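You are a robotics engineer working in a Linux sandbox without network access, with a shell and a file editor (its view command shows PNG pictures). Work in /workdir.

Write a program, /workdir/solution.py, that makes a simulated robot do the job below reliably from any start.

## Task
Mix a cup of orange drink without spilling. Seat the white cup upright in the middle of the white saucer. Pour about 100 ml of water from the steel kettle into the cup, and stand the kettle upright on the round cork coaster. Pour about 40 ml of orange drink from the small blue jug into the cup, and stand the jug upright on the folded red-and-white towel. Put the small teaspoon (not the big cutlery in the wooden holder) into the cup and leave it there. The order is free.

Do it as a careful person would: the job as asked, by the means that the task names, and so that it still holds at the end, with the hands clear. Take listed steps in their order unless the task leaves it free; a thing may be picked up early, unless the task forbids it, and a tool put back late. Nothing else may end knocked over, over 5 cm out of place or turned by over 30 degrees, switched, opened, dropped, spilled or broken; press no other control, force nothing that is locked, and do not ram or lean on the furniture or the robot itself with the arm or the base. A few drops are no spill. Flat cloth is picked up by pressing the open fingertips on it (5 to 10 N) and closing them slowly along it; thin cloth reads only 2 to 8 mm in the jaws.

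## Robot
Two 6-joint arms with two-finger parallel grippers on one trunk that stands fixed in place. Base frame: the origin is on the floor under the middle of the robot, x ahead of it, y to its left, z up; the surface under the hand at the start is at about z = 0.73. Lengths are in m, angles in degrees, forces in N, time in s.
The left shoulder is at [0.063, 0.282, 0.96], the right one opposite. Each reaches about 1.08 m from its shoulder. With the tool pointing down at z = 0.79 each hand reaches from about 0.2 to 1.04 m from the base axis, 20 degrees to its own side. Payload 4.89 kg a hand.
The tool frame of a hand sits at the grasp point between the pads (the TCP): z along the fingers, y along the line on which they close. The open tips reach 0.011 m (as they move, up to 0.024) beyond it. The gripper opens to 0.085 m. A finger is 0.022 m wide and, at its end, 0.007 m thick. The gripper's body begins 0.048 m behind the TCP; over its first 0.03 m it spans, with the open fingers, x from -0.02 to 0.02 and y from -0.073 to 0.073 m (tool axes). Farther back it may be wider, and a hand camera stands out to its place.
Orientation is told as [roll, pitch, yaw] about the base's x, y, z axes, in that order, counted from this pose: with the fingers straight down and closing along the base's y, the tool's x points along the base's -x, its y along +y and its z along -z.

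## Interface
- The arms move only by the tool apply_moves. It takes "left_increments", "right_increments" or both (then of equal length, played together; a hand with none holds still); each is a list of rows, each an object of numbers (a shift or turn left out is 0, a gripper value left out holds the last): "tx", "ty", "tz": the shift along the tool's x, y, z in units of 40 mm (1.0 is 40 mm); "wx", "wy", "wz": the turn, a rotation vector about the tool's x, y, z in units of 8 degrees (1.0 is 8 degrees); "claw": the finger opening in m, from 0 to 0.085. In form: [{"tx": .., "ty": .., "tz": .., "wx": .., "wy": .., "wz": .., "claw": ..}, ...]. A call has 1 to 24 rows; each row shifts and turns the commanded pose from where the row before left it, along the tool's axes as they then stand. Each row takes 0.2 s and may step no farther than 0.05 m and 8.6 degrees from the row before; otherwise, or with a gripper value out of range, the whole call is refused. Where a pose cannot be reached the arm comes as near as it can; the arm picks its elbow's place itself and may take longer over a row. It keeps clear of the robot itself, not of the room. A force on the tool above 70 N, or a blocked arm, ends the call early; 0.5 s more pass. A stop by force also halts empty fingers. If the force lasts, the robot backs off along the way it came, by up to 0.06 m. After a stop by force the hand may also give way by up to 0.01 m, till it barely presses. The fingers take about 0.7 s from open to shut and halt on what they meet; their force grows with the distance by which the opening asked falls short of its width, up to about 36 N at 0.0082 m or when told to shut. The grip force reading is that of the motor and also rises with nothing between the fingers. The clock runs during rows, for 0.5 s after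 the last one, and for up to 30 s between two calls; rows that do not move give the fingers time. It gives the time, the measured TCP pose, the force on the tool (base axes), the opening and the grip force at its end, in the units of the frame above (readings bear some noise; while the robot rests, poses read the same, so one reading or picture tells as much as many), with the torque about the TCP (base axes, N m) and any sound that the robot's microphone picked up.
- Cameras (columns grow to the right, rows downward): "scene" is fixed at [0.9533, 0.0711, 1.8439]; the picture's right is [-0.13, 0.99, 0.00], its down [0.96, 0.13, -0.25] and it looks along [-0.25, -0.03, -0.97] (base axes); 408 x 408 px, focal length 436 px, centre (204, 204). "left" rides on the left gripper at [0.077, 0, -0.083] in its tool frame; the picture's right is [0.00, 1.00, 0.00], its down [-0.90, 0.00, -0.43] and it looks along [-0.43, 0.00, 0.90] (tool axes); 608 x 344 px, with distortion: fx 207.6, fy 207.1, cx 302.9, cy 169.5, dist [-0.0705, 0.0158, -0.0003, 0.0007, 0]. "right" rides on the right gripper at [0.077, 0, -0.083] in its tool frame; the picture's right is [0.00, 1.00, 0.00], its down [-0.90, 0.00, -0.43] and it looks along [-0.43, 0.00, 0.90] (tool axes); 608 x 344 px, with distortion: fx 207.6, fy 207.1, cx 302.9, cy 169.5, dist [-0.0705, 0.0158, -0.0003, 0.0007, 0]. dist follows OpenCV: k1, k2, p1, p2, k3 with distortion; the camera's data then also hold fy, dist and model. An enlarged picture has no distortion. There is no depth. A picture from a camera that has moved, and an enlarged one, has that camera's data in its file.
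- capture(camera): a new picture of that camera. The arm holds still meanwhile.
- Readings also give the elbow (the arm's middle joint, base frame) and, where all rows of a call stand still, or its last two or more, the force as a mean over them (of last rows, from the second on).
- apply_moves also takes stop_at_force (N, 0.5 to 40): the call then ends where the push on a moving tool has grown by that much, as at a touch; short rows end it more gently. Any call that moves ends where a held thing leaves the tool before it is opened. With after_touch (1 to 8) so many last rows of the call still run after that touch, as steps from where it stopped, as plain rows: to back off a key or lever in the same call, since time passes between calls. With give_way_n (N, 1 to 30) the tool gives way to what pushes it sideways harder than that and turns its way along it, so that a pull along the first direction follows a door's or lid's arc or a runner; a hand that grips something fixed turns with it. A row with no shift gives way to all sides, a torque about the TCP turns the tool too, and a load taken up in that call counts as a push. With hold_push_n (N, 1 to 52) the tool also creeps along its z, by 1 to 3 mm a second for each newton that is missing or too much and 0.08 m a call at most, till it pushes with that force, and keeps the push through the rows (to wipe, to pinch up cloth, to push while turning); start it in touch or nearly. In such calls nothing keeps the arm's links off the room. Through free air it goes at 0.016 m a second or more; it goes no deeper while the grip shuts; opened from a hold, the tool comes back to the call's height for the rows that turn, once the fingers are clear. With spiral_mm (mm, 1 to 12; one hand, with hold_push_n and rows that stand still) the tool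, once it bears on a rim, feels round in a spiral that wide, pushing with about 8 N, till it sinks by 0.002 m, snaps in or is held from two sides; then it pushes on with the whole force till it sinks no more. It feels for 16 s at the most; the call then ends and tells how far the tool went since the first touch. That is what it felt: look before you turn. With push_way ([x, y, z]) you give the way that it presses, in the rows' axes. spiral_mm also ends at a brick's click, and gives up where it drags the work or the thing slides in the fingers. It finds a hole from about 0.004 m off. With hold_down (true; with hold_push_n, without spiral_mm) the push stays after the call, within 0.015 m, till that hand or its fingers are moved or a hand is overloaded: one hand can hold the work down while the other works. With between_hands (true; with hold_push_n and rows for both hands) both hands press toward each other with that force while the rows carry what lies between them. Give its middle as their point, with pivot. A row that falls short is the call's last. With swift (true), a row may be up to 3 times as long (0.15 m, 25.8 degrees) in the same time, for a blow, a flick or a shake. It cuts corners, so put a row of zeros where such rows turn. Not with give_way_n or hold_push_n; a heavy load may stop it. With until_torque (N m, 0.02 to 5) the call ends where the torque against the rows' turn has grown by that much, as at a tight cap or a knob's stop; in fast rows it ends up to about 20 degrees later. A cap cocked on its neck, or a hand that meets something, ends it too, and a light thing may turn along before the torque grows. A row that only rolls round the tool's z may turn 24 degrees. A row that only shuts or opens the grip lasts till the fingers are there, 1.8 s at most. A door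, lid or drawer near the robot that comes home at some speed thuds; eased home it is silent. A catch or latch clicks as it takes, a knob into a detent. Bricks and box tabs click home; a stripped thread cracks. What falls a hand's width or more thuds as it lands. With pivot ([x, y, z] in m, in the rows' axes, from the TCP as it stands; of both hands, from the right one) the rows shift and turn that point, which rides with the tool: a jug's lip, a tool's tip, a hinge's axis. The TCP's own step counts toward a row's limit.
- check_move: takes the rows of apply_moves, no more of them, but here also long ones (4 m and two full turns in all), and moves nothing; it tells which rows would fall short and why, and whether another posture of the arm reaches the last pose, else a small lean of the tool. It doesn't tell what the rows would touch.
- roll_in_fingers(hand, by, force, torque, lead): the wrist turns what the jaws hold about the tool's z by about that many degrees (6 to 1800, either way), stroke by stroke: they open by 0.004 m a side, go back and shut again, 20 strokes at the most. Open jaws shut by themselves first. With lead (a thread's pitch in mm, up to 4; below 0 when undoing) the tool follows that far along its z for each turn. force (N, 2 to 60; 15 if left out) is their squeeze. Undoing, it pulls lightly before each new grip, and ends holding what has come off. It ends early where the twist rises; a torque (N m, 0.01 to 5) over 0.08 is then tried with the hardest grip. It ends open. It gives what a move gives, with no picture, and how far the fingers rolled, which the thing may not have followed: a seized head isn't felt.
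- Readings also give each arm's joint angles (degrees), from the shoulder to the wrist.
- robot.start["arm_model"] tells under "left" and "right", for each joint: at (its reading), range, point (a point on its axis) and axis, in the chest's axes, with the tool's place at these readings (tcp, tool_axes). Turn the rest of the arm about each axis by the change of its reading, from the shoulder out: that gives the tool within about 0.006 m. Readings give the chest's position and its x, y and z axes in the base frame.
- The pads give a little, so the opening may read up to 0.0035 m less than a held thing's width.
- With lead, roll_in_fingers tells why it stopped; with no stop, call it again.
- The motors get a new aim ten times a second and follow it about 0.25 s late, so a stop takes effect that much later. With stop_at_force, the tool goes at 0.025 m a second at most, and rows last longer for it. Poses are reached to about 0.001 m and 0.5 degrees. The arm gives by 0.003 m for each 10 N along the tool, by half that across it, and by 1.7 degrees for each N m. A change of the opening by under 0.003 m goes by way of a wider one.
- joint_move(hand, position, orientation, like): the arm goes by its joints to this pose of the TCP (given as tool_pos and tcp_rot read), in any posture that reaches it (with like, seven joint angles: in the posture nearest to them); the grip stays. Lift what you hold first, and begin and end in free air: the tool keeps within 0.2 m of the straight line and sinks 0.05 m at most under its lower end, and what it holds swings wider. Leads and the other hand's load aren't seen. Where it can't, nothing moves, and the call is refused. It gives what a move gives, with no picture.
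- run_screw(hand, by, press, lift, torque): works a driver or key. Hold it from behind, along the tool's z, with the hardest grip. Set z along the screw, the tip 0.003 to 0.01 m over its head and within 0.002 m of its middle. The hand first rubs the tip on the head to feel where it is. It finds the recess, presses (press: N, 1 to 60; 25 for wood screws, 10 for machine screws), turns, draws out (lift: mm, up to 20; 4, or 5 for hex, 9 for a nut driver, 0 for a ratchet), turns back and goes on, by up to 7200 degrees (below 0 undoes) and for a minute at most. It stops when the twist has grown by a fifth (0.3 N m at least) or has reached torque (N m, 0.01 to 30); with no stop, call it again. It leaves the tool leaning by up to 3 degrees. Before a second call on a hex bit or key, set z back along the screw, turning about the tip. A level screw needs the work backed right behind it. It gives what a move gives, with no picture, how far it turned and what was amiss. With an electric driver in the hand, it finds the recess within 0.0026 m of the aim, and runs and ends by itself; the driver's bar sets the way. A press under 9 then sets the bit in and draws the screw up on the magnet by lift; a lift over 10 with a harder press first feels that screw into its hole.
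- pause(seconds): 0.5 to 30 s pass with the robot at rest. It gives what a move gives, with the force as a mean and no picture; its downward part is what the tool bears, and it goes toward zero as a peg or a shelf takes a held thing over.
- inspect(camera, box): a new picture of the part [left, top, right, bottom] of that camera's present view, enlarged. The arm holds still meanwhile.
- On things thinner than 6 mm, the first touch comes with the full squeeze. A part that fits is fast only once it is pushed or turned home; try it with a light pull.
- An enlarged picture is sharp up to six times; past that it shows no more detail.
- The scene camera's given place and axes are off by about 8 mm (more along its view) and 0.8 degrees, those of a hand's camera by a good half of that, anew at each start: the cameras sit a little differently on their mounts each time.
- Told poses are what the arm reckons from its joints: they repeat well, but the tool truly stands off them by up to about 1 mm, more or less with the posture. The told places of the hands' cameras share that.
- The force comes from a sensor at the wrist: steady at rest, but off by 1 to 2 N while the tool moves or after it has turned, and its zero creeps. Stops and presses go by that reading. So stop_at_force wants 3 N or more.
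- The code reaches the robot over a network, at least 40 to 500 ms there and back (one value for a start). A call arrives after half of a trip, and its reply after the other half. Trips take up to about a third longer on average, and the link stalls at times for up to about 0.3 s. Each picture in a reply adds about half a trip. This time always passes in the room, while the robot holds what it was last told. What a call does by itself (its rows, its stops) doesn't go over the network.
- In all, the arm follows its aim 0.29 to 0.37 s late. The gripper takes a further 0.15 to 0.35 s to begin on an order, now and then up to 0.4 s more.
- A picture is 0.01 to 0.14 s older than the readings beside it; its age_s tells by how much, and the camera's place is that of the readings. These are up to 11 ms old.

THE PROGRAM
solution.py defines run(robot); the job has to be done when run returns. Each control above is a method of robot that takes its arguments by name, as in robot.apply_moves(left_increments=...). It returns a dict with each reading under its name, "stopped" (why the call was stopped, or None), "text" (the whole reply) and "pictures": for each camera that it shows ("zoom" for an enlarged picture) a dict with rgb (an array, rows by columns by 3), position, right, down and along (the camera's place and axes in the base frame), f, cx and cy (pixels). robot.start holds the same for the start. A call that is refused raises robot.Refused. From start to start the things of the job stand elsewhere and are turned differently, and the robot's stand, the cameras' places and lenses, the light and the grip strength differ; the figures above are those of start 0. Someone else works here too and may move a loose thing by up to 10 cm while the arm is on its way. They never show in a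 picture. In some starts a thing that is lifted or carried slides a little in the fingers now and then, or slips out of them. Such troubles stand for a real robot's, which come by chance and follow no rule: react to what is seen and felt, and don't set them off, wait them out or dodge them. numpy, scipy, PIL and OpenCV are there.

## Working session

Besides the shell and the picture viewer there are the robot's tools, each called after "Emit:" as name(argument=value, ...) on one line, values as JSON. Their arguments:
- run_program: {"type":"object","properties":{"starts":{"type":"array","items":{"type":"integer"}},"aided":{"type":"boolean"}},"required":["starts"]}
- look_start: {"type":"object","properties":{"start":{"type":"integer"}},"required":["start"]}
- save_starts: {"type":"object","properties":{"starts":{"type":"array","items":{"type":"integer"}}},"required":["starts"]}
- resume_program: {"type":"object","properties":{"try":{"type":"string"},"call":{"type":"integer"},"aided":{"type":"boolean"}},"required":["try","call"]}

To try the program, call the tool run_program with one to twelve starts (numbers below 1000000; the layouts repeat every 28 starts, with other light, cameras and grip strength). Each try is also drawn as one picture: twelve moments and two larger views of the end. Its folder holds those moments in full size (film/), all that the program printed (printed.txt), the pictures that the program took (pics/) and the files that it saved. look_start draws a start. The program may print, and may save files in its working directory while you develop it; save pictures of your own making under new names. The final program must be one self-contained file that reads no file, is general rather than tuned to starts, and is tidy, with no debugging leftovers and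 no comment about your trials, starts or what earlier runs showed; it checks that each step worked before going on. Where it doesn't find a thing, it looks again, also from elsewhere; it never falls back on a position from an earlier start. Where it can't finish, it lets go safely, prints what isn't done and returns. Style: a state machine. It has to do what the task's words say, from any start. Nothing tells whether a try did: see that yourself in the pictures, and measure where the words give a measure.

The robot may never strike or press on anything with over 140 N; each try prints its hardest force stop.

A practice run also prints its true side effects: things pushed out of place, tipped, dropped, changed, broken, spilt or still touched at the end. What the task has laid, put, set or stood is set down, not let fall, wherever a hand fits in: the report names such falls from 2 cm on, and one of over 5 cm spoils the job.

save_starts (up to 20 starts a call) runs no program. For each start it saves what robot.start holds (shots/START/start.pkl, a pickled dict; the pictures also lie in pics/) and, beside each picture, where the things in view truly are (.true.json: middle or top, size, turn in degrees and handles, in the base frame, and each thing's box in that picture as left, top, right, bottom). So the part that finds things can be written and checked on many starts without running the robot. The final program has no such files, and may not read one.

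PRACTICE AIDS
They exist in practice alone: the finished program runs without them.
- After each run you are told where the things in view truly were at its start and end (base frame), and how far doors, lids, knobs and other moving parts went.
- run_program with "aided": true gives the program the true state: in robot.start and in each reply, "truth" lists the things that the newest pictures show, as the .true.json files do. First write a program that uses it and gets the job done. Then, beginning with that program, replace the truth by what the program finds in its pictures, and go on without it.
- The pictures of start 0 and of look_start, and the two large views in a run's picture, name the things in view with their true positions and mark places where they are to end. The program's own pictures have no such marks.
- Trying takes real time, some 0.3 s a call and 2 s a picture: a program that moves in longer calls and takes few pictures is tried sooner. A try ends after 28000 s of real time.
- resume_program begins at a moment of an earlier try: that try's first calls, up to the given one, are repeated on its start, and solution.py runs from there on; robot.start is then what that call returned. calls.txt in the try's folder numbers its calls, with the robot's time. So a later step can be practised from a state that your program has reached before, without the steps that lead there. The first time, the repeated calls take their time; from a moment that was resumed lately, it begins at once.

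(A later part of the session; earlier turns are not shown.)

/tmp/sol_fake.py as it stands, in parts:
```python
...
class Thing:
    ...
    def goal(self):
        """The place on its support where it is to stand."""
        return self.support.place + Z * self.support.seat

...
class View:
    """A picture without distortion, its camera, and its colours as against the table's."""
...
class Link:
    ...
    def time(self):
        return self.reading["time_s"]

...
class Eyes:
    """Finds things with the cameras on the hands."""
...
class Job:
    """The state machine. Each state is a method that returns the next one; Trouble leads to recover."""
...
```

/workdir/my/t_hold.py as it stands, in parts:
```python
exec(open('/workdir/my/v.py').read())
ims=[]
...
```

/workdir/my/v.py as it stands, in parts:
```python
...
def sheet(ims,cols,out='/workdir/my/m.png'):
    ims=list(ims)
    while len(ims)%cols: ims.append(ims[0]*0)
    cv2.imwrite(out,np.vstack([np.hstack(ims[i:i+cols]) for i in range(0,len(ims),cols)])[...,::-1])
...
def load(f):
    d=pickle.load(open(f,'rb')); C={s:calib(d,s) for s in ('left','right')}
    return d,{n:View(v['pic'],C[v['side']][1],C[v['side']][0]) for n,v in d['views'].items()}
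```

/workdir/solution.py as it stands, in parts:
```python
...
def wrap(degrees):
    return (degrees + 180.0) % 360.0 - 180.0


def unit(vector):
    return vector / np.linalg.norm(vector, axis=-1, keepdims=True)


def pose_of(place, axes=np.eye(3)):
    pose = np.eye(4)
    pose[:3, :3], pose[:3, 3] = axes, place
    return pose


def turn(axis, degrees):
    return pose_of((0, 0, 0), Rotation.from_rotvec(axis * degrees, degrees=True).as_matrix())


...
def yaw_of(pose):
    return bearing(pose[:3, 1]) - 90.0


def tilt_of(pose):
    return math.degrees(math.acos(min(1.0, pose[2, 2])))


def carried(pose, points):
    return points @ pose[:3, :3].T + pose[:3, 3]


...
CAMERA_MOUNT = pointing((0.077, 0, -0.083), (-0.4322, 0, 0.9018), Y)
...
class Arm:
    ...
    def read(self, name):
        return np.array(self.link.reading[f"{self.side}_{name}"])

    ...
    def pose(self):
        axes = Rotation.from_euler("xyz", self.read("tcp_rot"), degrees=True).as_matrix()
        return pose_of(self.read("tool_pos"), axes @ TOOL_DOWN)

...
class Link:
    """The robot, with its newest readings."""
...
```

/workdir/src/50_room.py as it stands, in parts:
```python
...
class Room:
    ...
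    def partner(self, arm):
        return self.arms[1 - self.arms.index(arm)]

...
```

```bash
cd /workdir && df -h . | tail -1 && ls runs/015_start20/pics | head -5 && head -5 runs/015_start20/calls.txt | cut -c1-200 && cat > my/dev.py <<'E'


# ---- development wrapper
import builtins, pickle, time as _time, traceback
_log = open("log.txt", "w", buffering=1); _S = dict(n=0, truth={}, link=None, views=[], job=None)
np.set_printoptions(precision=3, suppress=True, linewidth=200)
def log(*a): builtins.print(f"{_S['link'].time if _S['link'] else 0:6.1f} #{_S['n']}", *a, file=_log)
def print(*a): builtins.print(*a); log("PRINT", *a)
_TN = {'cup': ('cup', (0.015, 0, 0.032)), 'saucer': ('saucer', (0, 0, 0.005)), 'coaster': ('coaster', (0, 0, 0.003)), 'towel': ('folded tea towel', (0, 0, 0.008)),
       'jug': ('milk jug', (0.0198, 0, 0.05)), 'kettle': ('electric kettle', (0.0365, 0, 0.1015)), 'teaspoon': ('teaspoon', (0, 0, 0.007))}
def _true(th):
    tr = _S['truth']
    if th.name not in _TN or _TN[th.name][0] not in tr: return None
    n, o = _TN[th.name]; t = tr[n]; c = np.array(t.get('centre', t.get('top')))
    R = turn(Z, t['yaw']) @ turn(Y, -t.get('tilt', 0) * (-1 if th.name == 'teaspoon' else 1))
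    if th.name == 'kettle' and 'kettle lid' in tr and t.get('tilt', 0) > 0:
        y = unit(np.array(tr['kettle lid']['axis'])); x = np.array(t['handles'][0]) - c; x = unit(x - y * (x @ y)); x = turn(y, 7.3)[:3, :3] @ x
        R = pose_of((0, 0, 0), np.column_stack([x, y, np.cross(x, y)]))
    return pose_of(c) @ R @ pose_of(-np.array(o))
def _err(th):
    P = _true(th)
    if th.pose is None: return f"{th.name} none"
    s = f"{th.name} {th.place} y{wrap(yaw_of(th.pose)):.0f} t{tilt_of(th.pose):.1f}"
    if P is None: return s
    p = th.lip if hasattr(th, 'lip') and th.held else np.zeros(3)
    s += f" err{((carried(th.pose, p) - carried(P, p)) * 1000).round().astype(int)}"
    if len(th.yaws) > 20: s += f" dy{wrap(yaw_of(th.pose) - yaw_of(P)):.1f} true_t{tilt_of(P):.1f}"
    return s
_call = Link.call
def call(self, control, **a):
    _S['link'] = self; _S['n'] += 1; r = _call(self, control, **a)
    for t in r.get('truth') or []: _S['truth'][t['name']] = t
    if r.get('stopped'): log('STOP', r['stopped'], [r[s + '_ft_force'] for s in ('left', 'right')])
    if r.get('sound'): log('SOUND', r['sound'])
    return r
Link.call = call
def _wrap(cls, name, after=None, before=None):
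    f = getattr(cls, name)
    def g(self, *a, **k):
        if before: log(name, before(self, *a, **k))
        r = f(self, *a, **k)
        if after: log(name, after(self, r, *a, **k))
        return r
    g.__name__ = name; setattr(cls, name, g)
_snap = Eyes.snap
def snap(self, arm, target, half):
    v = _snap(self, arm, target, half)
    _S['views'].append(dict(n=_S['n'], side=arm.side, mount=self.mount_errors[arm.side], wood=self.wood[arm.side], hidden=np.packbits(v.hidden), target=target,
                            poses={t.name: (t.pose, t.held) for t in self.room.things}, true={t.name: _true(t) for t in self.room.things},
                            grasps={a.side: a.hold.grasp.pose for a in self.room.arms if a.hold}, tools={a.side: a.pose for a in self.room.arms}, time=self.link.time))
    return v
Eyes.snap = snap
_fit, _rim, _search = fit, fit_rim, search
def fit(*a, **k): r = _fit(*a, **k); _S['share'] = round(r[2], 2); return r
def fit_rim(*a, **k): r = _rim(*a, **k); _S['share'] = f"rim{r[1]:.2f}"; return r
def search(*a, **k): r = _search(*a, **k); _S['score'] = round(r[0], 2); return r
_wrap(Eyes, 'survey', lambda s, r, th: f"wall {s.room.wall:.3f} missing {[t.name for t in r]}\n    " + '\n    '.join(_err(t) for t in th))
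_wrap(Eyes, 'calibrate', lambda s, r, arm, sa: f"{arm.side} {_S['share']} {s.mount_errors[arm.side][:3, 3] * 1000} {_err(sa)}")
_wrap(Eyes, 'spot', lambda s, r, th, v: f"{r} {_S['score']} {_S['share']} {_err(th)}")
_wrap(Eyes, 'glance', lambda s, r, th, arm: f"{r} {_S['share']} {_err(th)}")
_wrap(Eyes, 'track', lambda s, r, arm: f"{r} {_S['share']} {_err(arm.hold.thing)} w{arm.opening}")
_wrap(Eyes, 'find_rim', lambda s, r, cup, arm: f"{_S['share']} {_err(cup)}")
_wrap(Eyes, 'gauge', lambda s, r, cup, arm: f"{r:.1f} ml {_S['share']}")
_wrap(Hands, 'take', lambda s, r, h: f"{h.arm.side} w{h.arm.opening} F{h.arm.read('ft_force')} z{h.grasp.pose[:3, 2]} {_err(h.thing)}")
_wrap(Hands, 'lower', lambda s, r, arm, goal, **k: f"touch {r} dz {(arm.hold.thing.place - goal[:3, 3]) * 1000} F{arm.read('ft_force')} w{arm.opening} {_err(arm.hold.thing)}")
_wrap(Hands, 'tip', before=lambda s, arm, az, angle, *a: f"{angle:.1f}")
_wrap(Hands, 'dose', before=lambda s, arm, az, v: f"az {az} eye {((s.room.partner(arm).pose @ CAMERA_MOUNT)[:3, 3] - s.planner.cup.place)}")
for _n in 'survey recover give_up finish calibrate seat_cup pour_drink park_jug pour_water park_kettle add_spoon'.split():
    _wrap(Job, _n, before=lambda s: f"======== real {_time.time() - _S['t0']:.0f}")
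def run(robot):
    _S['t0'] = _time.time()
    for t in robot.start.get('truth') or []: _S['truth'][t['name']] = t
    try:
        Job(robot).run()
    except Exception:
        log(traceback.format_exc()); raise
    finally:
        pickle.dump(_S['views'], open('views.pkl', 'wb'))
E
cat > my/build.sh <<'E'
cd /workdir; if [ "$1" = final ]; then cat src/*.py > solution.py; else cat src/*.py my/dev.py $1 > solution.py; fi; python -c "import ast;ast.parse(open('solution.py').read())"; wc -l solution.py
E
bash my/build.sh
```

```text
/dev/vda        252G  1.8G   80G   3% /
000_left.json
000_left.png
000_right.json
000_right.png
000_scene.json
1 2.1 s apply_moves
2 4.4 s apply_moves
3 4.5 s inspect
4 4.7 s inspect
5 7.5 s apply_moves
1659 solution.py
```

Emit:
run_program(starts=[27,0,5], aided=true)

```text
start 27: the program crashed; ended at 231 s after 98 calls; force stops 0; side effects: milk jug is still touched; picture: runs/016_start27/film.png
truly, at the start (base frame, m): cup middle [0.591, 0.265, 0.762], turned -90.0 degrees; saucer top [0.771, 0.274, 0.735], turned -94.0 degrees; electric kettle middle [0.954, -0.072, 0.831], turned -75.0 degrees; coaster middle [0.687, -0.043, 0.733], turned -145.0 degrees; milk jug middle [0.595, 0.119, 0.78], turned 39.0 degrees; folded tea towel middle [0.515, -0.272, 0.738], turned 50.0 degrees; teaspoon middle [0.435, 0.082, 0.737], turned 93.0 degrees; kettle lid middle [0.945, -0.038, 0.924], turned to -0.0 degrees (shut 0.0, open 82.0); kettle switch middle [0.969, -0.127, 0.929], turned to -0.0 degrees (shut 0.0, open 14.0); silver sachet middle [0.787, 0.398, 0.733]; saucer middle [0.771, 0.274, 0.741], turned -94.0 degrees
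truly, at the end (base frame, m): cup middle [0.774, 0.258, 0.767], turned -85.0 degrees; saucer top [0.771, 0.274, 0.735], turned -94.0 degrees; electric kettle middle [0.954, -0.072, 0.831], turned -75.0 degrees; coaster middle [0.687, -0.043, 0.733], turned -145.0 degrees; milk jug middle [0.654, 0.25, 0.817], turned -162.0 degrees; folded tea towel middle [0.515, -0.272, 0.738], turned 50.0 degrees; teaspoon middle [0.435, 0.082, 0.737], turned 93.0 degrees; saucer middle [0.771, 0.274, 0.741], turned -94.0 degrees; silver sachet middle [0.787, 0.398, 0.733]; kettle lid middle [0.945, -0.038, 0.924], turned to -0.0 degrees (shut 0.0, open 82.0); kettle switch middle [0.969, -0.127, 0.929], turned to -0.0 degrees (shut 0.0, open 14.0); matt spoon middle [1.018, 0.248, 0.805], turned -35.0 degrees; matt fork middle [1.026, 0.246, 0.806], turned -51.0 degrees; matt spoon middle [1.021, 0.255, 0.802], turned -41.0 degrees; wooden cutlery holder middle [1.009, 0.26, 0.776], turned -91.0 degrees
truly, parts that move: kettle lid turns from 0 (shut) to 82 (open) degrees: -0 at the start, -0 to -0 on the way, -0 at the end; kettle switch turns from 0 (shut) to 14 (open) degrees: -0 at the start, -0 to -0 on the way, -0 at the end
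Traceback (most recent call last):
  File "solution.py", line 1655, in run
    Job(robot).run()
    ~~~~~~~~~~~~~~^^
  File "solution.py", line 1438, in run
    state = state()
  File "solution.py", line 1622, in g
    r = f(self, *a, **k)
  File "solution.py", line 1510, in pour_drink
    self.drink = self.hands.pour(arm, DRINK_ML)
                 ~~~~~~~~~~~~~~~^^^^^^^^^^^^^^^
  File "solution.py", line 1364, in pour
    return self.dose(arm, azimuth, volume)
           ~~~~~~~~~^^^^^^^^^^^^^^^^^^^^^^
  File "solution.py", line 1622, in g
    r = f(self, *a, **k)
  File "solution.py", line 1395, in dose
    rate, time = max(0.0, (level - before) / (self.link.time - time)), self.link.time
                          ~~~~~~~~~~~~~~~~~^~~~~~~~~~~~~~~~~~~~~~~~~
ZeroDivisionError: float division by zero

start 0: the program crashed; ended at 387 s after 151 calls; force stops 0; side effects: milk jug is still touched; picture: runs/016_start0/film.png
truly, at the start (base frame, m): cup middle [0.624, 0.223, 0.762], turned -161.0 degrees; saucer top [0.855, 0.222, 0.735], turned -155.0 degrees; electric kettle middle [0.956, -0.115, 0.831], turned -12.0 degrees; coaster middle [0.726, -0.056, 0.733], turned 135.0 degrees; milk jug middle [0.557, -0.002, 0.78], turned 82.0 degrees; folded tea towel middle [0.576, -0.248, 0.738], turned 176.0 degrees; teaspoon middle [0.541, 0.371, 0.737], turned 123.0 degrees; silver sachet middle [0.787, 0.398, 0.733]; kettle lid middle [0.921, -0.107, 0.924], turned to -0.0 degrees (shut 0.0, open 82.0)
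truly, at the end (base frame, m): cup middle [0.843, 0.216, 0.767], turned -167.0 degrees; saucer top [0.855, 0.222, 0.735], turned -155.0 degrees; electric kettle middle [0.956, -0.115, 0.831], turned -12.0 degrees; coaster middle [0.726, -0.056, 0.733], turned 135.0 degrees; milk jug middle [0.917, 0.327, 0.816], turned 61.0 degrees; folded tea towel middle [0.576, -0.248, 0.738], turned 176.0 degrees; teaspoon middle [0.541, 0.371, 0.737], turned 123.0 degrees; saucer middle [0.855, 0.222, 0.741], turned -155.0 degrees; silver sachet middle [0.787, 0.398, 0.733]; wooden cutlery holder middle [1.038, 0.203, 0.776], turned -91.0 degrees; matt spoon middle [1.05, 0.198, 0.802], turned -41.0 degrees; matt spoon middle [1.047, 0.191, 0.805], turned -35.0 degrees; matt fork middle [1.055, 0.189, 0.806], turned -51.0 degrees; kettle lid middle [0.921, -0.107, 0.924], turned to -0.0 degrees (shut 0.0, open 82.0); kettle switch middle [1.011, -0.126, 0.929], turned to -0.0 degrees (shut 0.0, open 14.0)
truly, parts that move: kettle lid turns from 0 (shut) to 82 (open) degrees: -0 at the start, -0 to -0 on the way, -0 at the end; kettle switch turns from 0 (shut) to 14 (open) degrees: -0 at the start, -0 to -0 on the way, -0 at the end
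seat_cup: the cup has gone from in front of the hand
Traceback (most recent call last):
  File "solution.py", line 1655, in run
    Job(robot).run()
    ~~~~~~~~~~~~~~^^
  File "solution.py", line 1438, in run
    state = state()
  File "solution.py", line 1622, in g
    r = f(self, *a, **k)
  File "solution.py", line 1510, in pour_drink
    self.drink = self.hands.pour(arm, DRINK_ML)
                 ~~~~~~~~~~~~~~~^^^^^^^^^^^^^^^
  File "solution.py", line 1364, in pour
    return self.dose(arm, azimuth, volume)
           ~~~~~~~~~^^^^^^^^^^^^^^^^^^^^^^
  File "solution.py", line 1622, in g
    r = f(self, *a, **k)
  File "solution.py", line 1395, in dose
    rate, time = max(0.0, (level - before) / (self.link.time - time)), self.link.time
                          ~~~~~~~~~~~~~~~~~^~~~~~~~~~~~~~~~~~~~~~~~~
ZeroDivisionError: float division by zero

start 5: the program ran to its end; ended at 1072 s after 504 calls; force stops 0; side effects: spilled 220 ml or g; coaster was pushed out of place; something was spilt; picture: runs/016_start5/film.png
truly, at the start (base frame, m): cup middle [0.569, 0.165, 0.762], turned -90.0 degrees; saucer top [0.727, 0.157, 0.735], turned 87.0 degrees; electric kettle middle [0.914, -0.149, 0.831], turned 110.0 degrees; coaster middle [0.668, -0.121, 0.733], turned 117.0 degrees; milk jug middle [0.568, 0.028, 0.78], turned 24.0 degrees; folded tea towel middle [0.575, -0.34, 0.738], turned 70.0 degrees; teaspoon middle [0.496, 0.265, 0.737], turned 180.0 degrees; kettle switch middle [0.894, -0.096, 0.929], turned to -0.0 degrees (shut 0.0, open 14.0); kettle lid middle [0.925, -0.182, 0.924], turned to -0.0 degrees (shut 0.0, open 82.0); saucer middle [0.727, 0.157, 0.741], turned 87.0 degrees; silver sachet middle [0.787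, 0.298, 0.733]
truly, at the end (base frame, m): cup middle [0.73, 0.141, 0.767], turned -87.0 degrees; saucer top [0.727, 0.157, 0.735], turned 87.0 degrees; electric kettle middle [0.679, -0.192, 0.84], turned 119.0 degrees; coaster middle [0.695, -0.218, 0.734], turned 80.0 degrees; milk jug middle [0.557, -0.343, 0.797], turned -169.0 degrees; folded tea towel middle [0.575, -0.34, 0.738], turned 70.0 degrees; teaspoon middle [0.76, 0.154, 0.791], turned -179.0 degrees
truly, parts that move: kettle switch turns from 0 (shut) to 14 (open) degrees: -0 at the start, -0 to -0 on the way, 0 at the end; kettle lid turns from 0 (shut) to 82 (open) degrees: -0 at the start, -0 to -0 on the way, -0 at the end
The cup holds 38 ml of drink.
pour_water: the kettle has gone from in front of the hand
pour_water: the kettle has gone from in front of the hand
The cup holds -38 ml of water.
pour_water: too little water came out
pour_water: the kettle has gone from in front of the hand
pour_water: the kettle has gone from in front of the hand
Not done: pour the water
```

```bash
cd /workdir && cut -c1-170 runs/016_start5/log.txt | head -120
```

```text
   0.0 #0 survey ======== real 0
  49.4 #22 survey wall 1.097 missing []
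    cup [0.573 0.178 0.73 ] y-90 t0.0 err[ 4 -2  0] dy-0.5 true_t0.0
    jug [0.553 0.021 0.73 ] y24 t0.0 err[3 1 0] dy-0.2 true_t0.0
    kettle [ 0.929 -0.184  0.73 ] y110 t0.0 err[ 2 -1  1] dy-0.4 true_t0.0
    teaspoon [0.501 0.263 0.73 ] y178 t0.0 err[ 5 -2  0] dy-2.1 true_t0.0
    cutlery holder [0.987 0.146 0.73 ] y88 t0.0
    saucer [0.731 0.156 0.73 ] y5 t0.0 err[ 4 -1  0]
    towel [ 0.574 -0.342  0.73 ] y71 t0.0 err[-1 -2  0]
    coaster [ 0.67  -0.123  0.73 ] y0 t0.0 err[ 2 -2  0]
  49.4 #22 calibrate ======== real 101
  88.7 #31 calibrate left 1.0 [ 4.088  0.319 12.16 ] saucer [0.727 0.156 0.73 ] y4 t0.0 err[ 0 -1 -6]
 109.8 #41 calibrate right 1.0 [-2.86  -1.875 -1.53 ] saucer [0.727 0.157 0.73 ] y5 t0.0 err[ 0  0 -6]
 109.8 #41 seat_cup ======== real 179
 119.1 #44 spot True 0.96 0.99 cup [0.569 0.179 0.73 ] y-90 t0.0 err[ 0 -1  0] dy-0.2 true_t0.0
 119.1 #44 spot True 0.48 1.0 saucer [0.728 0.156 0.73 ] y-1 t0.0 err[ 1 -1 -6]
 124.9 #47 glance True rim0.81 cup [0.568 0.178 0.73 ] y-90 t0.0 err[-1 -2  0] dy-0.2 true_t0.0
 129.8 #49 take left w0.0056 F[-0.6 -0.2  0.1] z[-0.06  -0.103 -0.993] cup [0.568 0.178 0.73 ] y-90 t0.0 err[0 1 0] dy-3.2 true_t1.0
 137.2 #52 spot True 0.49 0.96 saucer [0.727 0.157 0.73 ] y-0 t0.0 err[ 0  0 -6]
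 143.3 #55 STOP stopped in row 14 (left hand): the force on the tool changed by as much as was asked; the commanded pose now lies on the row's line, as far along as the t
 143.3 #55 lower touch True dz [ 1.375 -0.553  0.38 ] F[-0.3  0.  -1.6] w0.0056 cup [0.729 0.156 0.735] y-90 t0.3 err[-1  0 -1] dy-3.2 true_t0.0
 155.6 #60 spot True 0.74 rim0.91 cup [0.729 0.154 0.735] y-90 t0.0 err[ 0 -2  0] dy-3.2 true_t0.0
 155.6 #60 spot True 0.56 0.99 saucer [0.727 0.156 0.73 ] y-0 t0.0 err[ 0 -1 -6]
 155.6 #60 pour_drink ======== real 253
 159.7 #62 spot True 0.83 0.9 jug [0.55 0.02 0.73] y24 t0.0 err[0 0 0] dy0.4 true_t0.0
 177.5 #65 glance True 0.68 jug [0.55 0.02 0.73] y24 t0.0 err[0 0 0] dy0.3 true_t0.0
 183.9 #67 take left w0.0703 F[-0.1  0.  -0.1] z[-0.305 -0.    -0.952] jug [0.55 0.02 0.73] y24 t0.0 err[0 0 0] dy0.3 true_t0.0
 197.8 #69 find_rim rim0.93 cup [0.729 0.158 0.735] y-90 t0.0 err[0 2 0] dy-3.2 true_t0.0
 207.1 #72 track True 0.73 jug [0.608 0.154 0.766] y178 t17.9 err[-1 -2  2] dy-1.8 true_t18.0 w0.07
 209.7 #74 track True 0.75 jug [0.615 0.158 0.789] y-179 t28.9 err[-2  0  1] dy-1.0 true_t29.0 w0.07
 212.2 #76 track True 0.81 jug [0.617 0.16  0.804] y-180 t39.8 err[-1 -1  1] dy-1.6 true_t40.0 w0.07
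 212.2 #77 find_rim rim0.87 cup [0.729 0.159 0.735] y-90 t0.0 err[0 3 0] dy-3.2 true_t0.0
 212.2 #77 dose az 0 eye [-0.001 -0.331  0.342]
 212.2 #78 gauge 0.0 ml rim0.87
 212.2 #78 tip 2.5
 214.5 #80 track True 0.77 jug [0.614 0.159 0.804] y-180 t42.2 err[-2  0  0] dy-1.7 true_t42.0 w0.07
 214.5 #81 gauge 0.0 ml rim0.86
 214.5 #81 tip 2.5
 216.6 #83 track True 0.78 jug [0.613 0.158 0.804] y-180 t44.8 err[-1 -1  1] dy-1.9 true_t45.0 w0.07
 216.6 #84 gauge 0.0 ml rim0.84
 216.6 #84 tip 2.5
 218.6 #86 track True 0.75 jug [0.612 0.158 0.804] y180 t47.1 err[-2  0  1] dy-2.0 true_t47.0 w0.07
 218.6 #87 gauge 0.0 ml rim0.85
 218.6 #87 tip 2.5
 220.7 #89 track True 0.73 jug [0.609 0.158 0.808] y180 t49.9 err[-1 -2  1] dy-2.0 true_t50.0 w0.07
 220.7 #90 gauge 0.0 ml rim0.85
 220.7 #90 tip 2.5
 222.7 #92 track True 0.77 jug [0.608 0.159 0.806] y-180 t52.5 err[-2 -2  0] dy-2.9 true_t52.0 w0.07
 222.7 #93 gauge 0.0 ml rim0.86
 222.7 #93 tip 2.5
 224.7 #95 track True 0.77 jug [0.606 0.159 0.809] y180 t54.9 err[-2 -2 -1] dy-3.2 true_t54.0 w0.07
 224.7 #96 gauge 0.0 ml rim0.85
 224.7 #96 tip 2.5
 226.7 #98 track True 0.79 jug [0.605 0.159 0.812] y180 t57.8 err[-2 -2  0] dy-3.4 true_t57.0 w0.07
 226.7 #99 gauge 0.0 ml rim0.85
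 226.7 #99 tip 2.5
 228.7 #101 track True 0.67 jug [0.603 0.16  0.814] y174 t62.7 err[ -5 -11  -3] dy-8.5 true_t59.0 w0.07
 228.7 #102 gauge 2.1 ml rim0.78
 228.7 #102 tip 2.5
 231.0 #104 track True 0.64 jug [0.6   0.172 0.821] y168 t70.8 err[-12 -22  -8] dy-15.2 true_t62.0 w0.07
 231.0 #105 gauge 1.2 ml rim0.81
 231.0 #105 tip 2.5
 233.2 #107 track True 0.7 jug [0.607 0.185 0.83 ] y166 t73.9 err[-13 -26  -8] dy-17.3 true_t64.0 w0.07
 233.2 #108 gauge 26.4 ml rim0.89
 233.2 #108 tip -12.5
 238.6 #111 gauge 33.2 ml rim0.89
 238.6 #111 tip 7.5
 240.7 #112 tip 1.1
 241.8 #114 track True 0.69 jug [0.609 0.189 0.824] y166 t69.9 err[-12 -26  -8] dy-17.1 true_t60.0 w0.07
 241.8 #115 gauge 33.2 ml rim0.89
 241.8 #115 tip 1.0
 243.4 #117 track True 0.71 jug [0.608 0.189 0.824] y166 t71.0 err[-12 -27  -7] dy-16.9 true_t62.0 w0.07
 243.4 #118 gauge 33.3 ml rim0.89
 243.4 #118 tip 1.0
 245.0 #120 track True 0.72 jug [0.608 0.188 0.826] y166 t71.6 err[-12 -27  -7] dy-17.3 true_t62.0 w0.07
 245.0 #121 gauge 33.3 ml rim0.90
 245.0 #121 tip 1.0
 246.7 #123 track True 0.7 jug [0.607 0.19  0.828] y165 t73.0 err[-13 -28  -7] dy-17.6 true_t63.0 w0.07
 246.7 #124 gauge 33.8 ml rim0.89
 246.7 #124 tip 0.8
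 248.3 #126 track True 0.7 jug [0.609 0.191 0.83 ] y165 t74.0 err[-14 -28  -7] dy-18.0 true_t64.0 w0.07
 248.3 #127 gauge 39.6 ml rim0.89
 248.3 #127 tip -12.5
 253.7 #130 gauge 38.4 ml rim0.90
 262.1 #133 track True 0.62 jug [0.618 0.152 0.77 ] y-178 t15.0 err[  1 -17   3] dy-8.1 true_t14.0 w0.07
 262.1 #133 PRINT The cup holds 38 ml of drink.
 262.1 #133 park_jug ======== real 718
 272.0 #136 spot True 0.66 0.58 towel [ 0.577 -0.338  0.73 ] y70 t0.0 err[2 2 0]
 273.2 #138 track True 0.57 jug [ 0.582 -0.333  0.778] y-179 t2.5 err[ -4 -12  18] dy-9.8 true_t10.0 w0.07
 278.4 #140 STOP stopped in row 14 (left hand): the force on the tool changed by as much as was asked; the commanded pose now lies on the row's line, as far along as the 
 278.4 #140 lower touch True dz [ 0.572 -0.094  6.074] F[ 0.2 -0.6 -1.5] w0.07 jug [ 0.576 -0.34   0.752] y-178 t0.3 err[  0 -14  12] dy-10.2 true_t7.0
 295.6 #146 spot True 0.95 0.88 jug [ 0.574 -0.34   0.746] y-169 t0.0 err[-2 -1 -1] dy0.2 true_t0.0
 295.6 #146 spot False 0.63 0.39 towel [ 0.576 -0.34   0.73 ] y70 t0.0 err[1 0 0]
 295.6 #146 pour_water ======== real 786
 299.0 #148 spot True 0.76 0.83 kettle [ 0.927 -0.182  0.73 ] y110 t0.0 err[1 1 1] dy0.2 true_t0.0
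 318.8 #153 glance False 0.5 kettle [ 0.927 -0.182  0.73 ] y110 t0.0 err[1 1 1] dy0.2 true_t0.0
 318.8 #153 PRINT pour_water: the kettle has gone from in front of the hand
 318.8 #153 recover ======== real 831
 327.1 #155 survey ======== real 845
 378.2 #176 survey wall 1.097 missing []
    cup [0.729 0.155 0.735] y-90 t0.0 err[ 0 -1  0] dy-3.2 true_t0.0
    jug [ 0.574 -0.34   0.746] y13 t0.0 err[-2 -1 -1] dy-178.2 true_t0.0
    kettle [ 0.928 -0.183  0.73 ] y110 t0.0 err[1 1 1] dy0.1 true_t0.0
    teaspoon [0.496 0.267 0.73 ] y179 t0.0 err[0 2 0] dy-1.4 true_t0.0
    cutlery holder [0.991 0.158 0.73 ] y88 t0.0
    saucer [0.727 0.157 0.73 ] y0 t0.0 err[0 0 0]
    towel [ 0.573 -0.34   0.73 ] y71 t0.0 err[-2  0  0]
    coaster [ 0.669 -0.12   0.73 ] y-0 t0.0 err[1 1 0]
 378.2 #176 pour_water ======== real 973
 407.7 #178 spot True 0.75 0.83 kettle [ 0.927 -0.182  0.73 ] y110 t0.0 err[0 1 1] dy0.2 true_t0.0
 425.2 #183 glance False 0.49 kettle [ 0.927 -0.182  0.73 ] y110 t0.0 err[0 1 1] dy0.2 true_t0.0
 425.2 #183 PRINT pour_water: the kettle has gone from in front of the hand
 425.2 #183 recover ======== real 1051
 433.6 #185 survey ======== real 1064
 480.3 #206 survey wall 1.103 missing []
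    cup [0.729 0.155 0.735] y-90 t0.0 err[ 0 -1  0] dy-3.2 true_t0.0
    jug [ 0.574 -0.34   0.746] y-170 t0.0 err[-2 -1 -1] dy-1.4 true_t0.0
    kettle [ 0.928 -0.183  0.73 ] y110 t0.0 err[2 1 1] dy0.1 true_t0.0
    teaspoon [0.496 0.266 0.73 ] y179 t0.0 err[0 1 0] dy-0.8 true_t0.0
    cutlery holder [0.991 0.159 0.73 ] y88 t0.0
```

View /workdir/runs/016_start5/film.png

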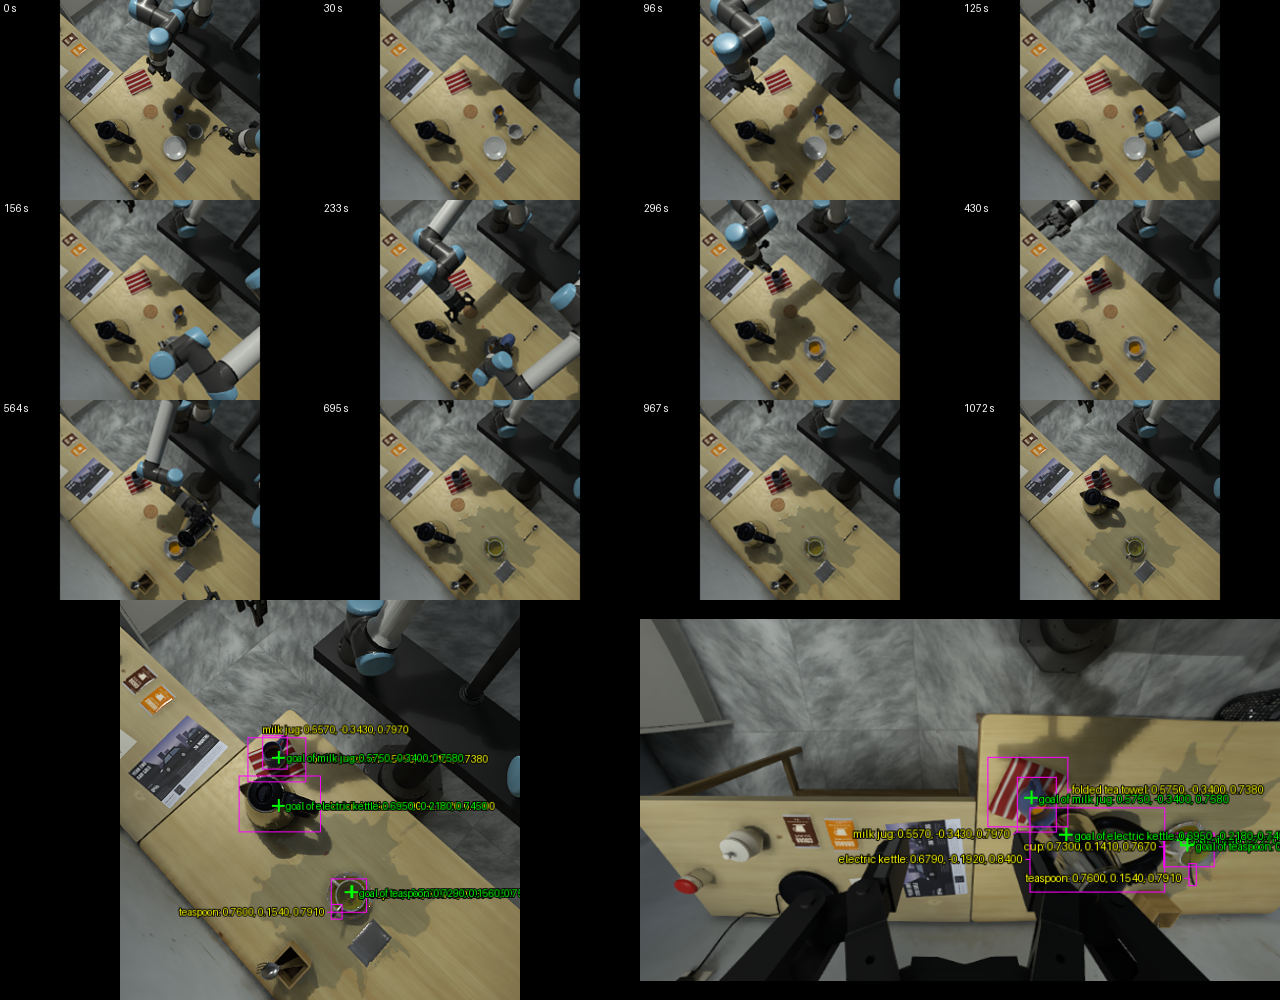

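```bash
cd /workdir && grep -v "^    " runs/016_start5/log.txt | sed -n '/^ 480.3/,$p' | grep -v " tip 1.5" | sed 's/rim0/r0/; s/the force on the tool.*gone/../' | cut -c1-150 | awk '/gauge/{printf "%s g=%s | ", $1,$4; next} /track/{print $2,$4,$5,$(NF-7),$(NF-6),$(NF-5),$(NF-4),$(NF-3),$(NF-2),$(NF-1),$NF; next} {print}' | head -130; ls -la --time-style=full-iso runs/016_start*/log.txt runs/016_start*/film.png
```

```text
 480.3 #206 survey wall 1.103 missing []
 480.3 #206 pour_water ======== real 1171
 504.1 #208 spot True 0.76 0.82 kettle [ 0.927 -0.182  0.73 ] y110 t0.0 err[0 1 1] dy0.2 true_t0.0
 521.3 #213 glance True 0.5 kettle [ 0.934 -0.179  0.73 ] y113 t0.0 err[7 4 1] dy3.0 true_t0.0
 527.7 #215 take right w0.0288 F[ 0.1 -3.2 -0.3] z[-0. -1. -0.] kettle [ 0.934 -0.179  0.73 ] y113 t0.0 err[12  4  1] dy3.0 true_t0.0
 535.2 #217 find_rim r0.91 cup [0.729 0.154 0.735] y-90 t0.0 err[ 0 -2  0] dy-3.2 true_t0.0
#220 True 0.45 y-178 t4.9 err[-3 29 24] dy7.0 true_t8.4 w0.0344
#222 True 0.72 t27.3 err[ 0 -1 2] dy-0.2 true_t27.0 w0.0347
#224 True 0.8 y179 t45.4 err[-1 -4 0] dy-0.8 true_t45.5 w0.0356
 550.6 #225 find_rim r0.95 cup [0.729 0.155 0.735] y-90 t0.0 err[ 0 -1  0] dy-3.2 true_t0.0
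 550.6 #225 dose az 0 eye [0.142 0.248 0.387]
550.6 g=36.6 | #228 True 0.78 t46.5 err[ 0 -3 1] dy-0.6 true_t47.4 w0.0356
552.8 g=36.7 | #231 True 0.79 y180 t47.8 err[-1 -5 0] dy-1.1 true_t48.1 w0.0356
554.6 g=36.5 | #234 True 0.8 t47.6 err[ 1 -3 2] dy-0.6 true_t48.9 w0.0344
556.4 g=36.5 | #237 True 0.8 y180 t48.5 err[-1 -5 0] dy-0.9 true_t48.9 w0.0339
558.2 g=36.5 | #240 True 0.78 t48.4 err[ 0 -5 1] dy-1.1 true_t49.3 w0.0328
560.0 g=36.4 | #243 True 0.78 t46.9 err[ 0 -4 1] dy-0.6 true_t47.7 w0.0308
561.8 g=36.6 | #246 True 0.8 y-179 t47.8 err[-1 -5 0] dy-1.0 true_t48.1 w0.0305
563.6 g=36.6 | #249 True 0.8 t47.8 err[ 0 -4 2] dy-0.7 true_t48.8 w0.0297
565.4 g=36.5 | #252 True 0.78 t48.3 err[ 0 -3 1] dy-0.6 true_t48.9 w0.0291
567.2 g=36.6 | #255 True 0.79 t49.1 err[ 0 -4 1] dy-0.9 true_t49.6 w0.0283
569.0 g=36.5 | #258 True 0.81 t49.1 err[ 0 -4 -1] dy-0.9 true_t49.3 w0.028
570.9 g=36.5 | #261 True 0.78 y-178 t49.3 err[-1 -3 0] dy-0.6 true_t49.6 w0.0272
572.8 g=36.4 | #264 True 0.79 t49.3 err[ 0 -5 -1] dy-0.6 true_t49.8 w0.0269
574.5 g=36.4 | #267 True 0.77 t49.8 err[ 1 -4 1] dy-0.7 true_t51.2 w0.0263
576.3 g=36.5 | #270 True 0.79 y-179 t51.7 err[-1 -5 0] dy-1.0 true_t51.9 w0.0263
578.1 g=36.6 | #273 True 0.78 t53.2 err[ 0 -4 1] dy-1.0 true_t53.8 w0.026
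580.0 g=36.5 | #276 True 0.75 t54.7 err[ 0 -5 0] dy-1.1 true_t55.0 w0.026
581.8 g=36.7 | #279 True 0.75 t56.2 err[ 1 -4 1] dy-1.0 true_t56.6 w0.026
583.6 g=36.7 | #282 True 0.73 y-179 t57.6 err[-1 -3 0] dy-0.6 true_t57.8 w0.026
585.4 g=36.4 | #285 True 0.75 y-179 t58.8 err[-1 -5 -1] dy-0.7 true_t59.0 w0.026
587.4 g=36.6 | #288 True 0.72 y-179 t60.6 err[-1 -5 -1] dy-0.7 true_t60.6 w0.026
589.4 g=36.7 | #291 True 0.73 y-179 t61.6 err[-1 -5 0] dy-0.7 true_t61.8 w0.026
591.2 g=36.5 | #294 True 0.69 y-179 t63.5 err[-1 -5 -1] dy-0.5 true_t63.4 w0.026
593.3 g=36.6 | #297 True 0.73 t65.1 err[ 0 -5 -1] dy-0.7 true_t65.0 w0.026
595.1 g=0.6 | #300 True 0.74 t65.7 err[ 0 -3 0] dy-0.5 true_t65.7 w0.026
597.0 g=0.5 | #303 True 0.71 y-179 t67.0 err[-1 -2 0] dy-0.4 true_t66.3 w0.026
599.7 g=4.1 | #306 True 0.75 t68.4 err[ 0 -2 0] dy-0.4 true_t67.8 w0.026
601.5 g=0.0 | #309 True 0.73 t69.7 err[ 1 -3 1] dy-0.7 true_t69.5 w0.026
604.1 g=0.0 | #312 True 0.74 y-178 t71.3 err[-1 -2 -1] dy-0.6 true_t70.4 w0.026
605.9 g=0.0 | #315 True 0.77 y-172 t70.7 err[-1 -3 -1] dy-0.4 true_t69.7 w0.0269
607.7 g=0.0 | #318 True 0.73 t71.2 err[ 1 -2 2] dy-0.3 true_t70.5 w0.028
609.7 g=0.0 | #321 True 0.76 y-173 t71.5 err[-1 -4 -1] dy-0.8 true_t70.8 w0.028
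611.6 g=0.0 | #324 True 0.78 y-173 t73.0 err[-1 -2 -1] dy-0.1 true_t72.4 w0.028
613.8 g=0.0 | #327 True 0.76 t74.5 err[ 0 -2 0] dy-0.2 true_t74.0 w0.028
615.5 g=0.0 | #330 True 0.79 t75.9 err[ 1 -3 0] dy-0.2 true_t75.5 w0.028
617.3 g=0.0 | #333 True 0.78 t77.1 err[ 1 -3 0] dy-0.5 true_t77.1 w0.0283
619.1 g=0.0 | #336 True 0.77 t77.9 err[ 0 -3 0] dy-0.4 true_t77.7 w0.0283
620.9 g=0.0 | #339 True 0.75 t79.1 err[ 0 -3 0] dy-0.4 true_t78.7 w0.0288
622.7 g=0.0 | #342 True 0.73 t80.3 err[ 1 -3 0] dy-0.6 true_t80.3 w0.0288
624.4 g=0.0 | #345 True 0.72 t81.8 err[ 0 -3 0] dy-0.6 true_t81.3 w0.0288
626.2 g=0.0 | #348 True 0.72 t82.9 err[ 2 -3 0] dy-0.7 true_t83.0 w0.0291
628.1 g=0.0 | #351 True 0.68 t84.3 err[ 1 -1 0] dy-0.2 true_t84.0 w0.0291
629.8 g=240.3 |  629.8 #352 tip -7.5
635.0 g=0.0 |  635.0 #355 tip 4.5
#358 True 0.76 t82.7 err[ 1 -2 1] dy-0.3 true_t82.5 w0.0297
638.3 g=240.0 |  638.3 #359 tip -7.5
643.5 g=0.4 |  643.5 #362 tip 4.5
#365 True 0.74 t81.6 err[ 0 -2 0] dy-0.1 true_t80.9 w0.0297
646.9 g=240.2 |  646.9 #366 tip -7.5
652.0 g=0.5 |  652.0 #369 tip 4.5
#373 False 0.4 t0.1 err[ -2 -18 34] dy-5.8 true_t8.9 w0.0269
 664.6 #373 PRINT The cup holds -38 ml of water.
 664.6 #373 PRINT pour_water: too little water came out
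 664.6 #373 recover ======== real 3202
 676.8 #377 STOP stopped in row 17 (right hand): the force on the tool changed by as much as was asked; the commanded pose now lies on the row's line,
 676.8 #377 lower touch True dz [ 1.966 -4.374  7.596] F[ 0.1  1.4 -1.6] w0.028 kettle [ 0.936 -0.184  0.738] y113 t2.1 err[-4  1 10] dy-1.7 true_t0.0
 695.0 #382 survey ======== real 3519
 742.1 #403 survey wall 1.103 missing ['saucer']
 742.1 #403 pour_water ======== real 4172
 766.4 #405 spot True 0.76 0.82 kettle [ 0.937 -0.178  0.73 ] y116 t0.0 err[1 1 1] dy0.7 true_t0.0
 783.8 #410 glance False 0.5 kettle [ 0.937 -0.178  0.73 ] y116 t0.0 err[1 1 1] dy0.7 true_t0.0
 783.8 #410 PRINT pour_water: the kettle has gone from in front of the hand
 783.8 #410 recover ======== real 4657
 791.9 #412 survey ======== real 4744
 839.3 #433 survey wall 1.097 missing ['saucer']
 839.3 #433 pour_water ======== real 5364
 864.5 #435 spot True 0.76 0.81 kettle [ 0.937 -0.178  0.73 ] y116 t0.0 err[1 1 1] dy0.6 true_t0.0
 882.1 #440 glance False 0.49 kettle [ 0.937 -0.178  0.73 ] y116 t0.0 err[1 1 1] dy0.6 true_t0.0
 882.1 #440 PRINT pour_water: the kettle has gone from in front of the hand
 882.1 #440 recover ======== real 5817
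 890.3 #442 survey ======== real 5893
 937.3 #463 survey wall 1.103 missing ['saucer']
 937.3 #463 park_kettle ======== real 6410
 962.0 #465 spot True 0.76 0.83 kettle [ 0.937 -0.178  0.73 ] y116 t0.0 err[1 1 1] dy0.6 true_t0.0
 962.0 #465 spot False 0.0 0.0 coaster [ 0.695 -0.218  0.73 ] y-10 t0.0 err[1 0 0]
 976.3 #470 glance True 0.5 kettle [ 0.944 -0.174  0.73 ] y119 t0.0 err[8 5 1] dy3.8 true_t0.0
 983.0 #472 take right w0.0283 F[ 0.4 -0.6  0.2] z[-0. -1. -0.] kettle [ 0.944 -0.174  0.73 ] y119 t0.0 err[14  4  1] dy3.8 true_t0.0
 992.0 #475 spot True 0.86 0.61 coaster [ 0.695 -0.216  0.73 ] y4 t0.0 err[1 2 0]
#477 True 0.66 y115 t4.0 err[1 2 2] dy-0.1 true_t3.9 w0.0311
1000.6 #479 STOP stopped in row 18 (right hand): the force on the tool changed by as much as was asked; the commanded pose now lies on the row's line,
1000.6 #479 lower touch True dz [ 0.945 -4.273  1.967] F[-0.5 -0.5 -4.8] w0.0288 kettle [ 0.696 -0.222  0.738] y119 t1.9 err[-2 -3 -7] dy-0.7 true_t5.
1021.9 #486 spot True 0.82 0.68 kettle [ 0.699 -0.216  0.736] y120 t0.0 err[ 5 16 -5] dy0.6 true_t4.6
1021.9 #486 spot False 0.14 0.0 coaster [ 0.695 -0.217  0.73 ] y-3 t0.0 err[ 0  1 -1]
1021.9 #486 add_spoon ======== real 7179
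1031.3 #489 spot True 0.71 rim1.00 cup [0.728 0.155 0.735] y-90 t0.0 err[-2 -1  0] dy-3.2 true_t0.0
1035.2 #491 spot True 0.69 0.64 teaspoon [0.497 0.265 0.73 ] y180 t0.0 err[1 0 0] dy-0.4 true_t0.0
1039.5 #494 glance True 0.74 teaspoon [0.496 0.265 0.73 ] y180 t0.0 err[0 0 0] dy-0.1 true_t0.0
1045.2 #496 take left w0.0084 F[-0.2 -0.1  1.1] z[-0. -0. -1.] teaspoon [0.496 0.265 0.73 ] y180 t0.0 err[ 0  0 -1] dy-0.1 true_t3.0
1055.7 #499 lower touch False dz [ 0.179  0.106 -0.287] F[-0.2 -0.2 -0.2] w0.0084 teaspoon [0.765 0.155 0.788] y-180 t46.1 err[1 1 0] dy0.1 true_t45.0
1063.1 #503 spot True 0.71 r0.98 cup [0.73  0.155 0.735] y-90 t0.0 err[ 1 -1  0] dy-3.2 true_t0.0
1063.1 #503 finish ======== real 7617
1071.5 #504 PRINT Not done: pour the water
-rw-r--r-- 1 agent agent 1099162 1970-01-01 00:00:00.000000000 +0000 runs/016_start0/film.png
-rw-r--r-- 1 agent agent    6739 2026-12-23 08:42:48.027875082 +0000 runs/016_start0/log.txt
-rw-r--r-- 1 agent agent 1131952 1970-01-01 00:00:00.000000000 +0000 runs/016_start27/film.png
-rw-r--r-- 1 agent agent    5098 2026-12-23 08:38:02.479875082 +0000 runs/016_start27/log.txt
-rw-r--r-- 1 agent agent 1232645 1970-01-01 00:00:00.000000000 +0000 runs/016_start5/film.png
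-rw-r--r-- 1 agent agent   21309 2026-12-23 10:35:40.899875082 +0000 runs/016_start5/log.txt
```

```bash
cd /workdir && ls runs/016_start5/pics | head -12 && ls runs/016_start5/pics | wc -l && cat >> my/v.py <<'E'
import json,os
class Run:
    def __init__(s,d):
        s.d=d if d.startswith('runs') else 'runs/'+d; s.meta=pickle.load(open(s.d+'/views.pkl','rb')); s.files=sorted(glob.glob(s.d+'/pics/*zoom*.png'))
        s.idx={m['n']:i for i,m in enumerate(s.meta)}
    def pic(s,n):
        f=s.files[s.idx[n]]; p=json.load(open(f[:-4]+'.json')); p['rgb']=cv2.imread(f)[...,::-1]; return p
    def view(s,n):
        m=s.meta[s.idx[n]]; v=View(s.pic(n),m['mount'],m['wood']); v.hidden=np.unpackbits(m['hidden'])[:v.hidden.size].reshape(v.hidden.shape); v.m=m; return v
E
python - <<'E'
exec(open('/workdir/my/v.py').read())
r=Run('016_start5'); print(len(r.meta),len(r.files)); print({k:v for k,v in r.pic(295).items() if k!='rgb'})
ims=[]
for n in (295,298,301,304,307,310,313,319):
    im=r.pic(n)['rgb'][:,104:504].copy(); cv2.putText(im,str(n),(5,20),0,0.6,(255,0,0),2); ims.append(np.clip(im*1.5,0,255).astype(np.uint8))
sheet(ims,4)
E
```

```text
000_left.json
000_left.png
000_right.json
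000_right.png
000_scene.json
000_scene.png
004_zoom.json
004_zoom.png
006_zoom.json
006_zoom.png
010_zoom.json
010_zoom.png
460
227 227
{'position': [0.8705, 0.401, 1.1226], 'right': [0.87, -0.493, 0.0023], 'down': [-0.2637, -0.4615, 0.8471], 'along': [-0.4165, -0.7376, -0.5314], 'f': 1122.8, 'cx': 314.5, 'cy': 554.7, 'age_s': 0.019}
```

View /workdir/my/m.png

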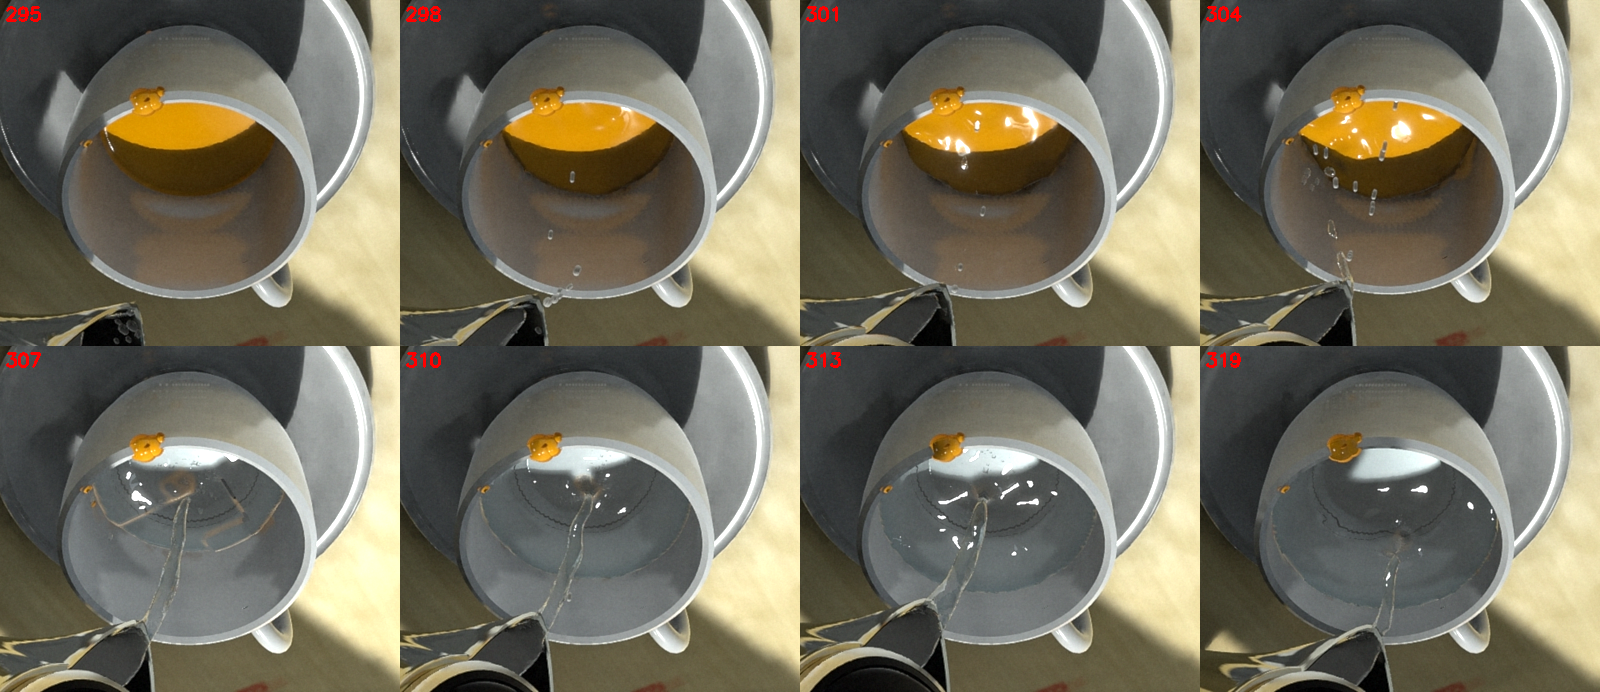

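```bash
cd /workdir && python - <<'E'
exec(open('/workdir/my/v.py').read())
r=Run('016_start5')
ims=[]
for n in (105,108,111,127,316,325,334,354):
    im=r.pic(n)['rgb'][:,104:504].copy(); cv2.putText(im,str(n),(5,20),0,0.6,(255,0,0),2); ims.append(np.clip(im*1.5,0,255).astype(np.uint8))
for n in (307,310,313,319):
    v=r.view(n); a=v.redness[:,104:504]; m=np.median(a[240:280,150:250]); ims.append(np.repeat(np.clip(128+(a-m)*1500,0,255).astype(np.uint8)[...,None],3,2))
sheet(ims,4)
E
```

```text
Traceback (most recent call last):
  File "<stdin>", line 5, in <module>
  File "<string>", line 50, in pic
KeyError: 354
```

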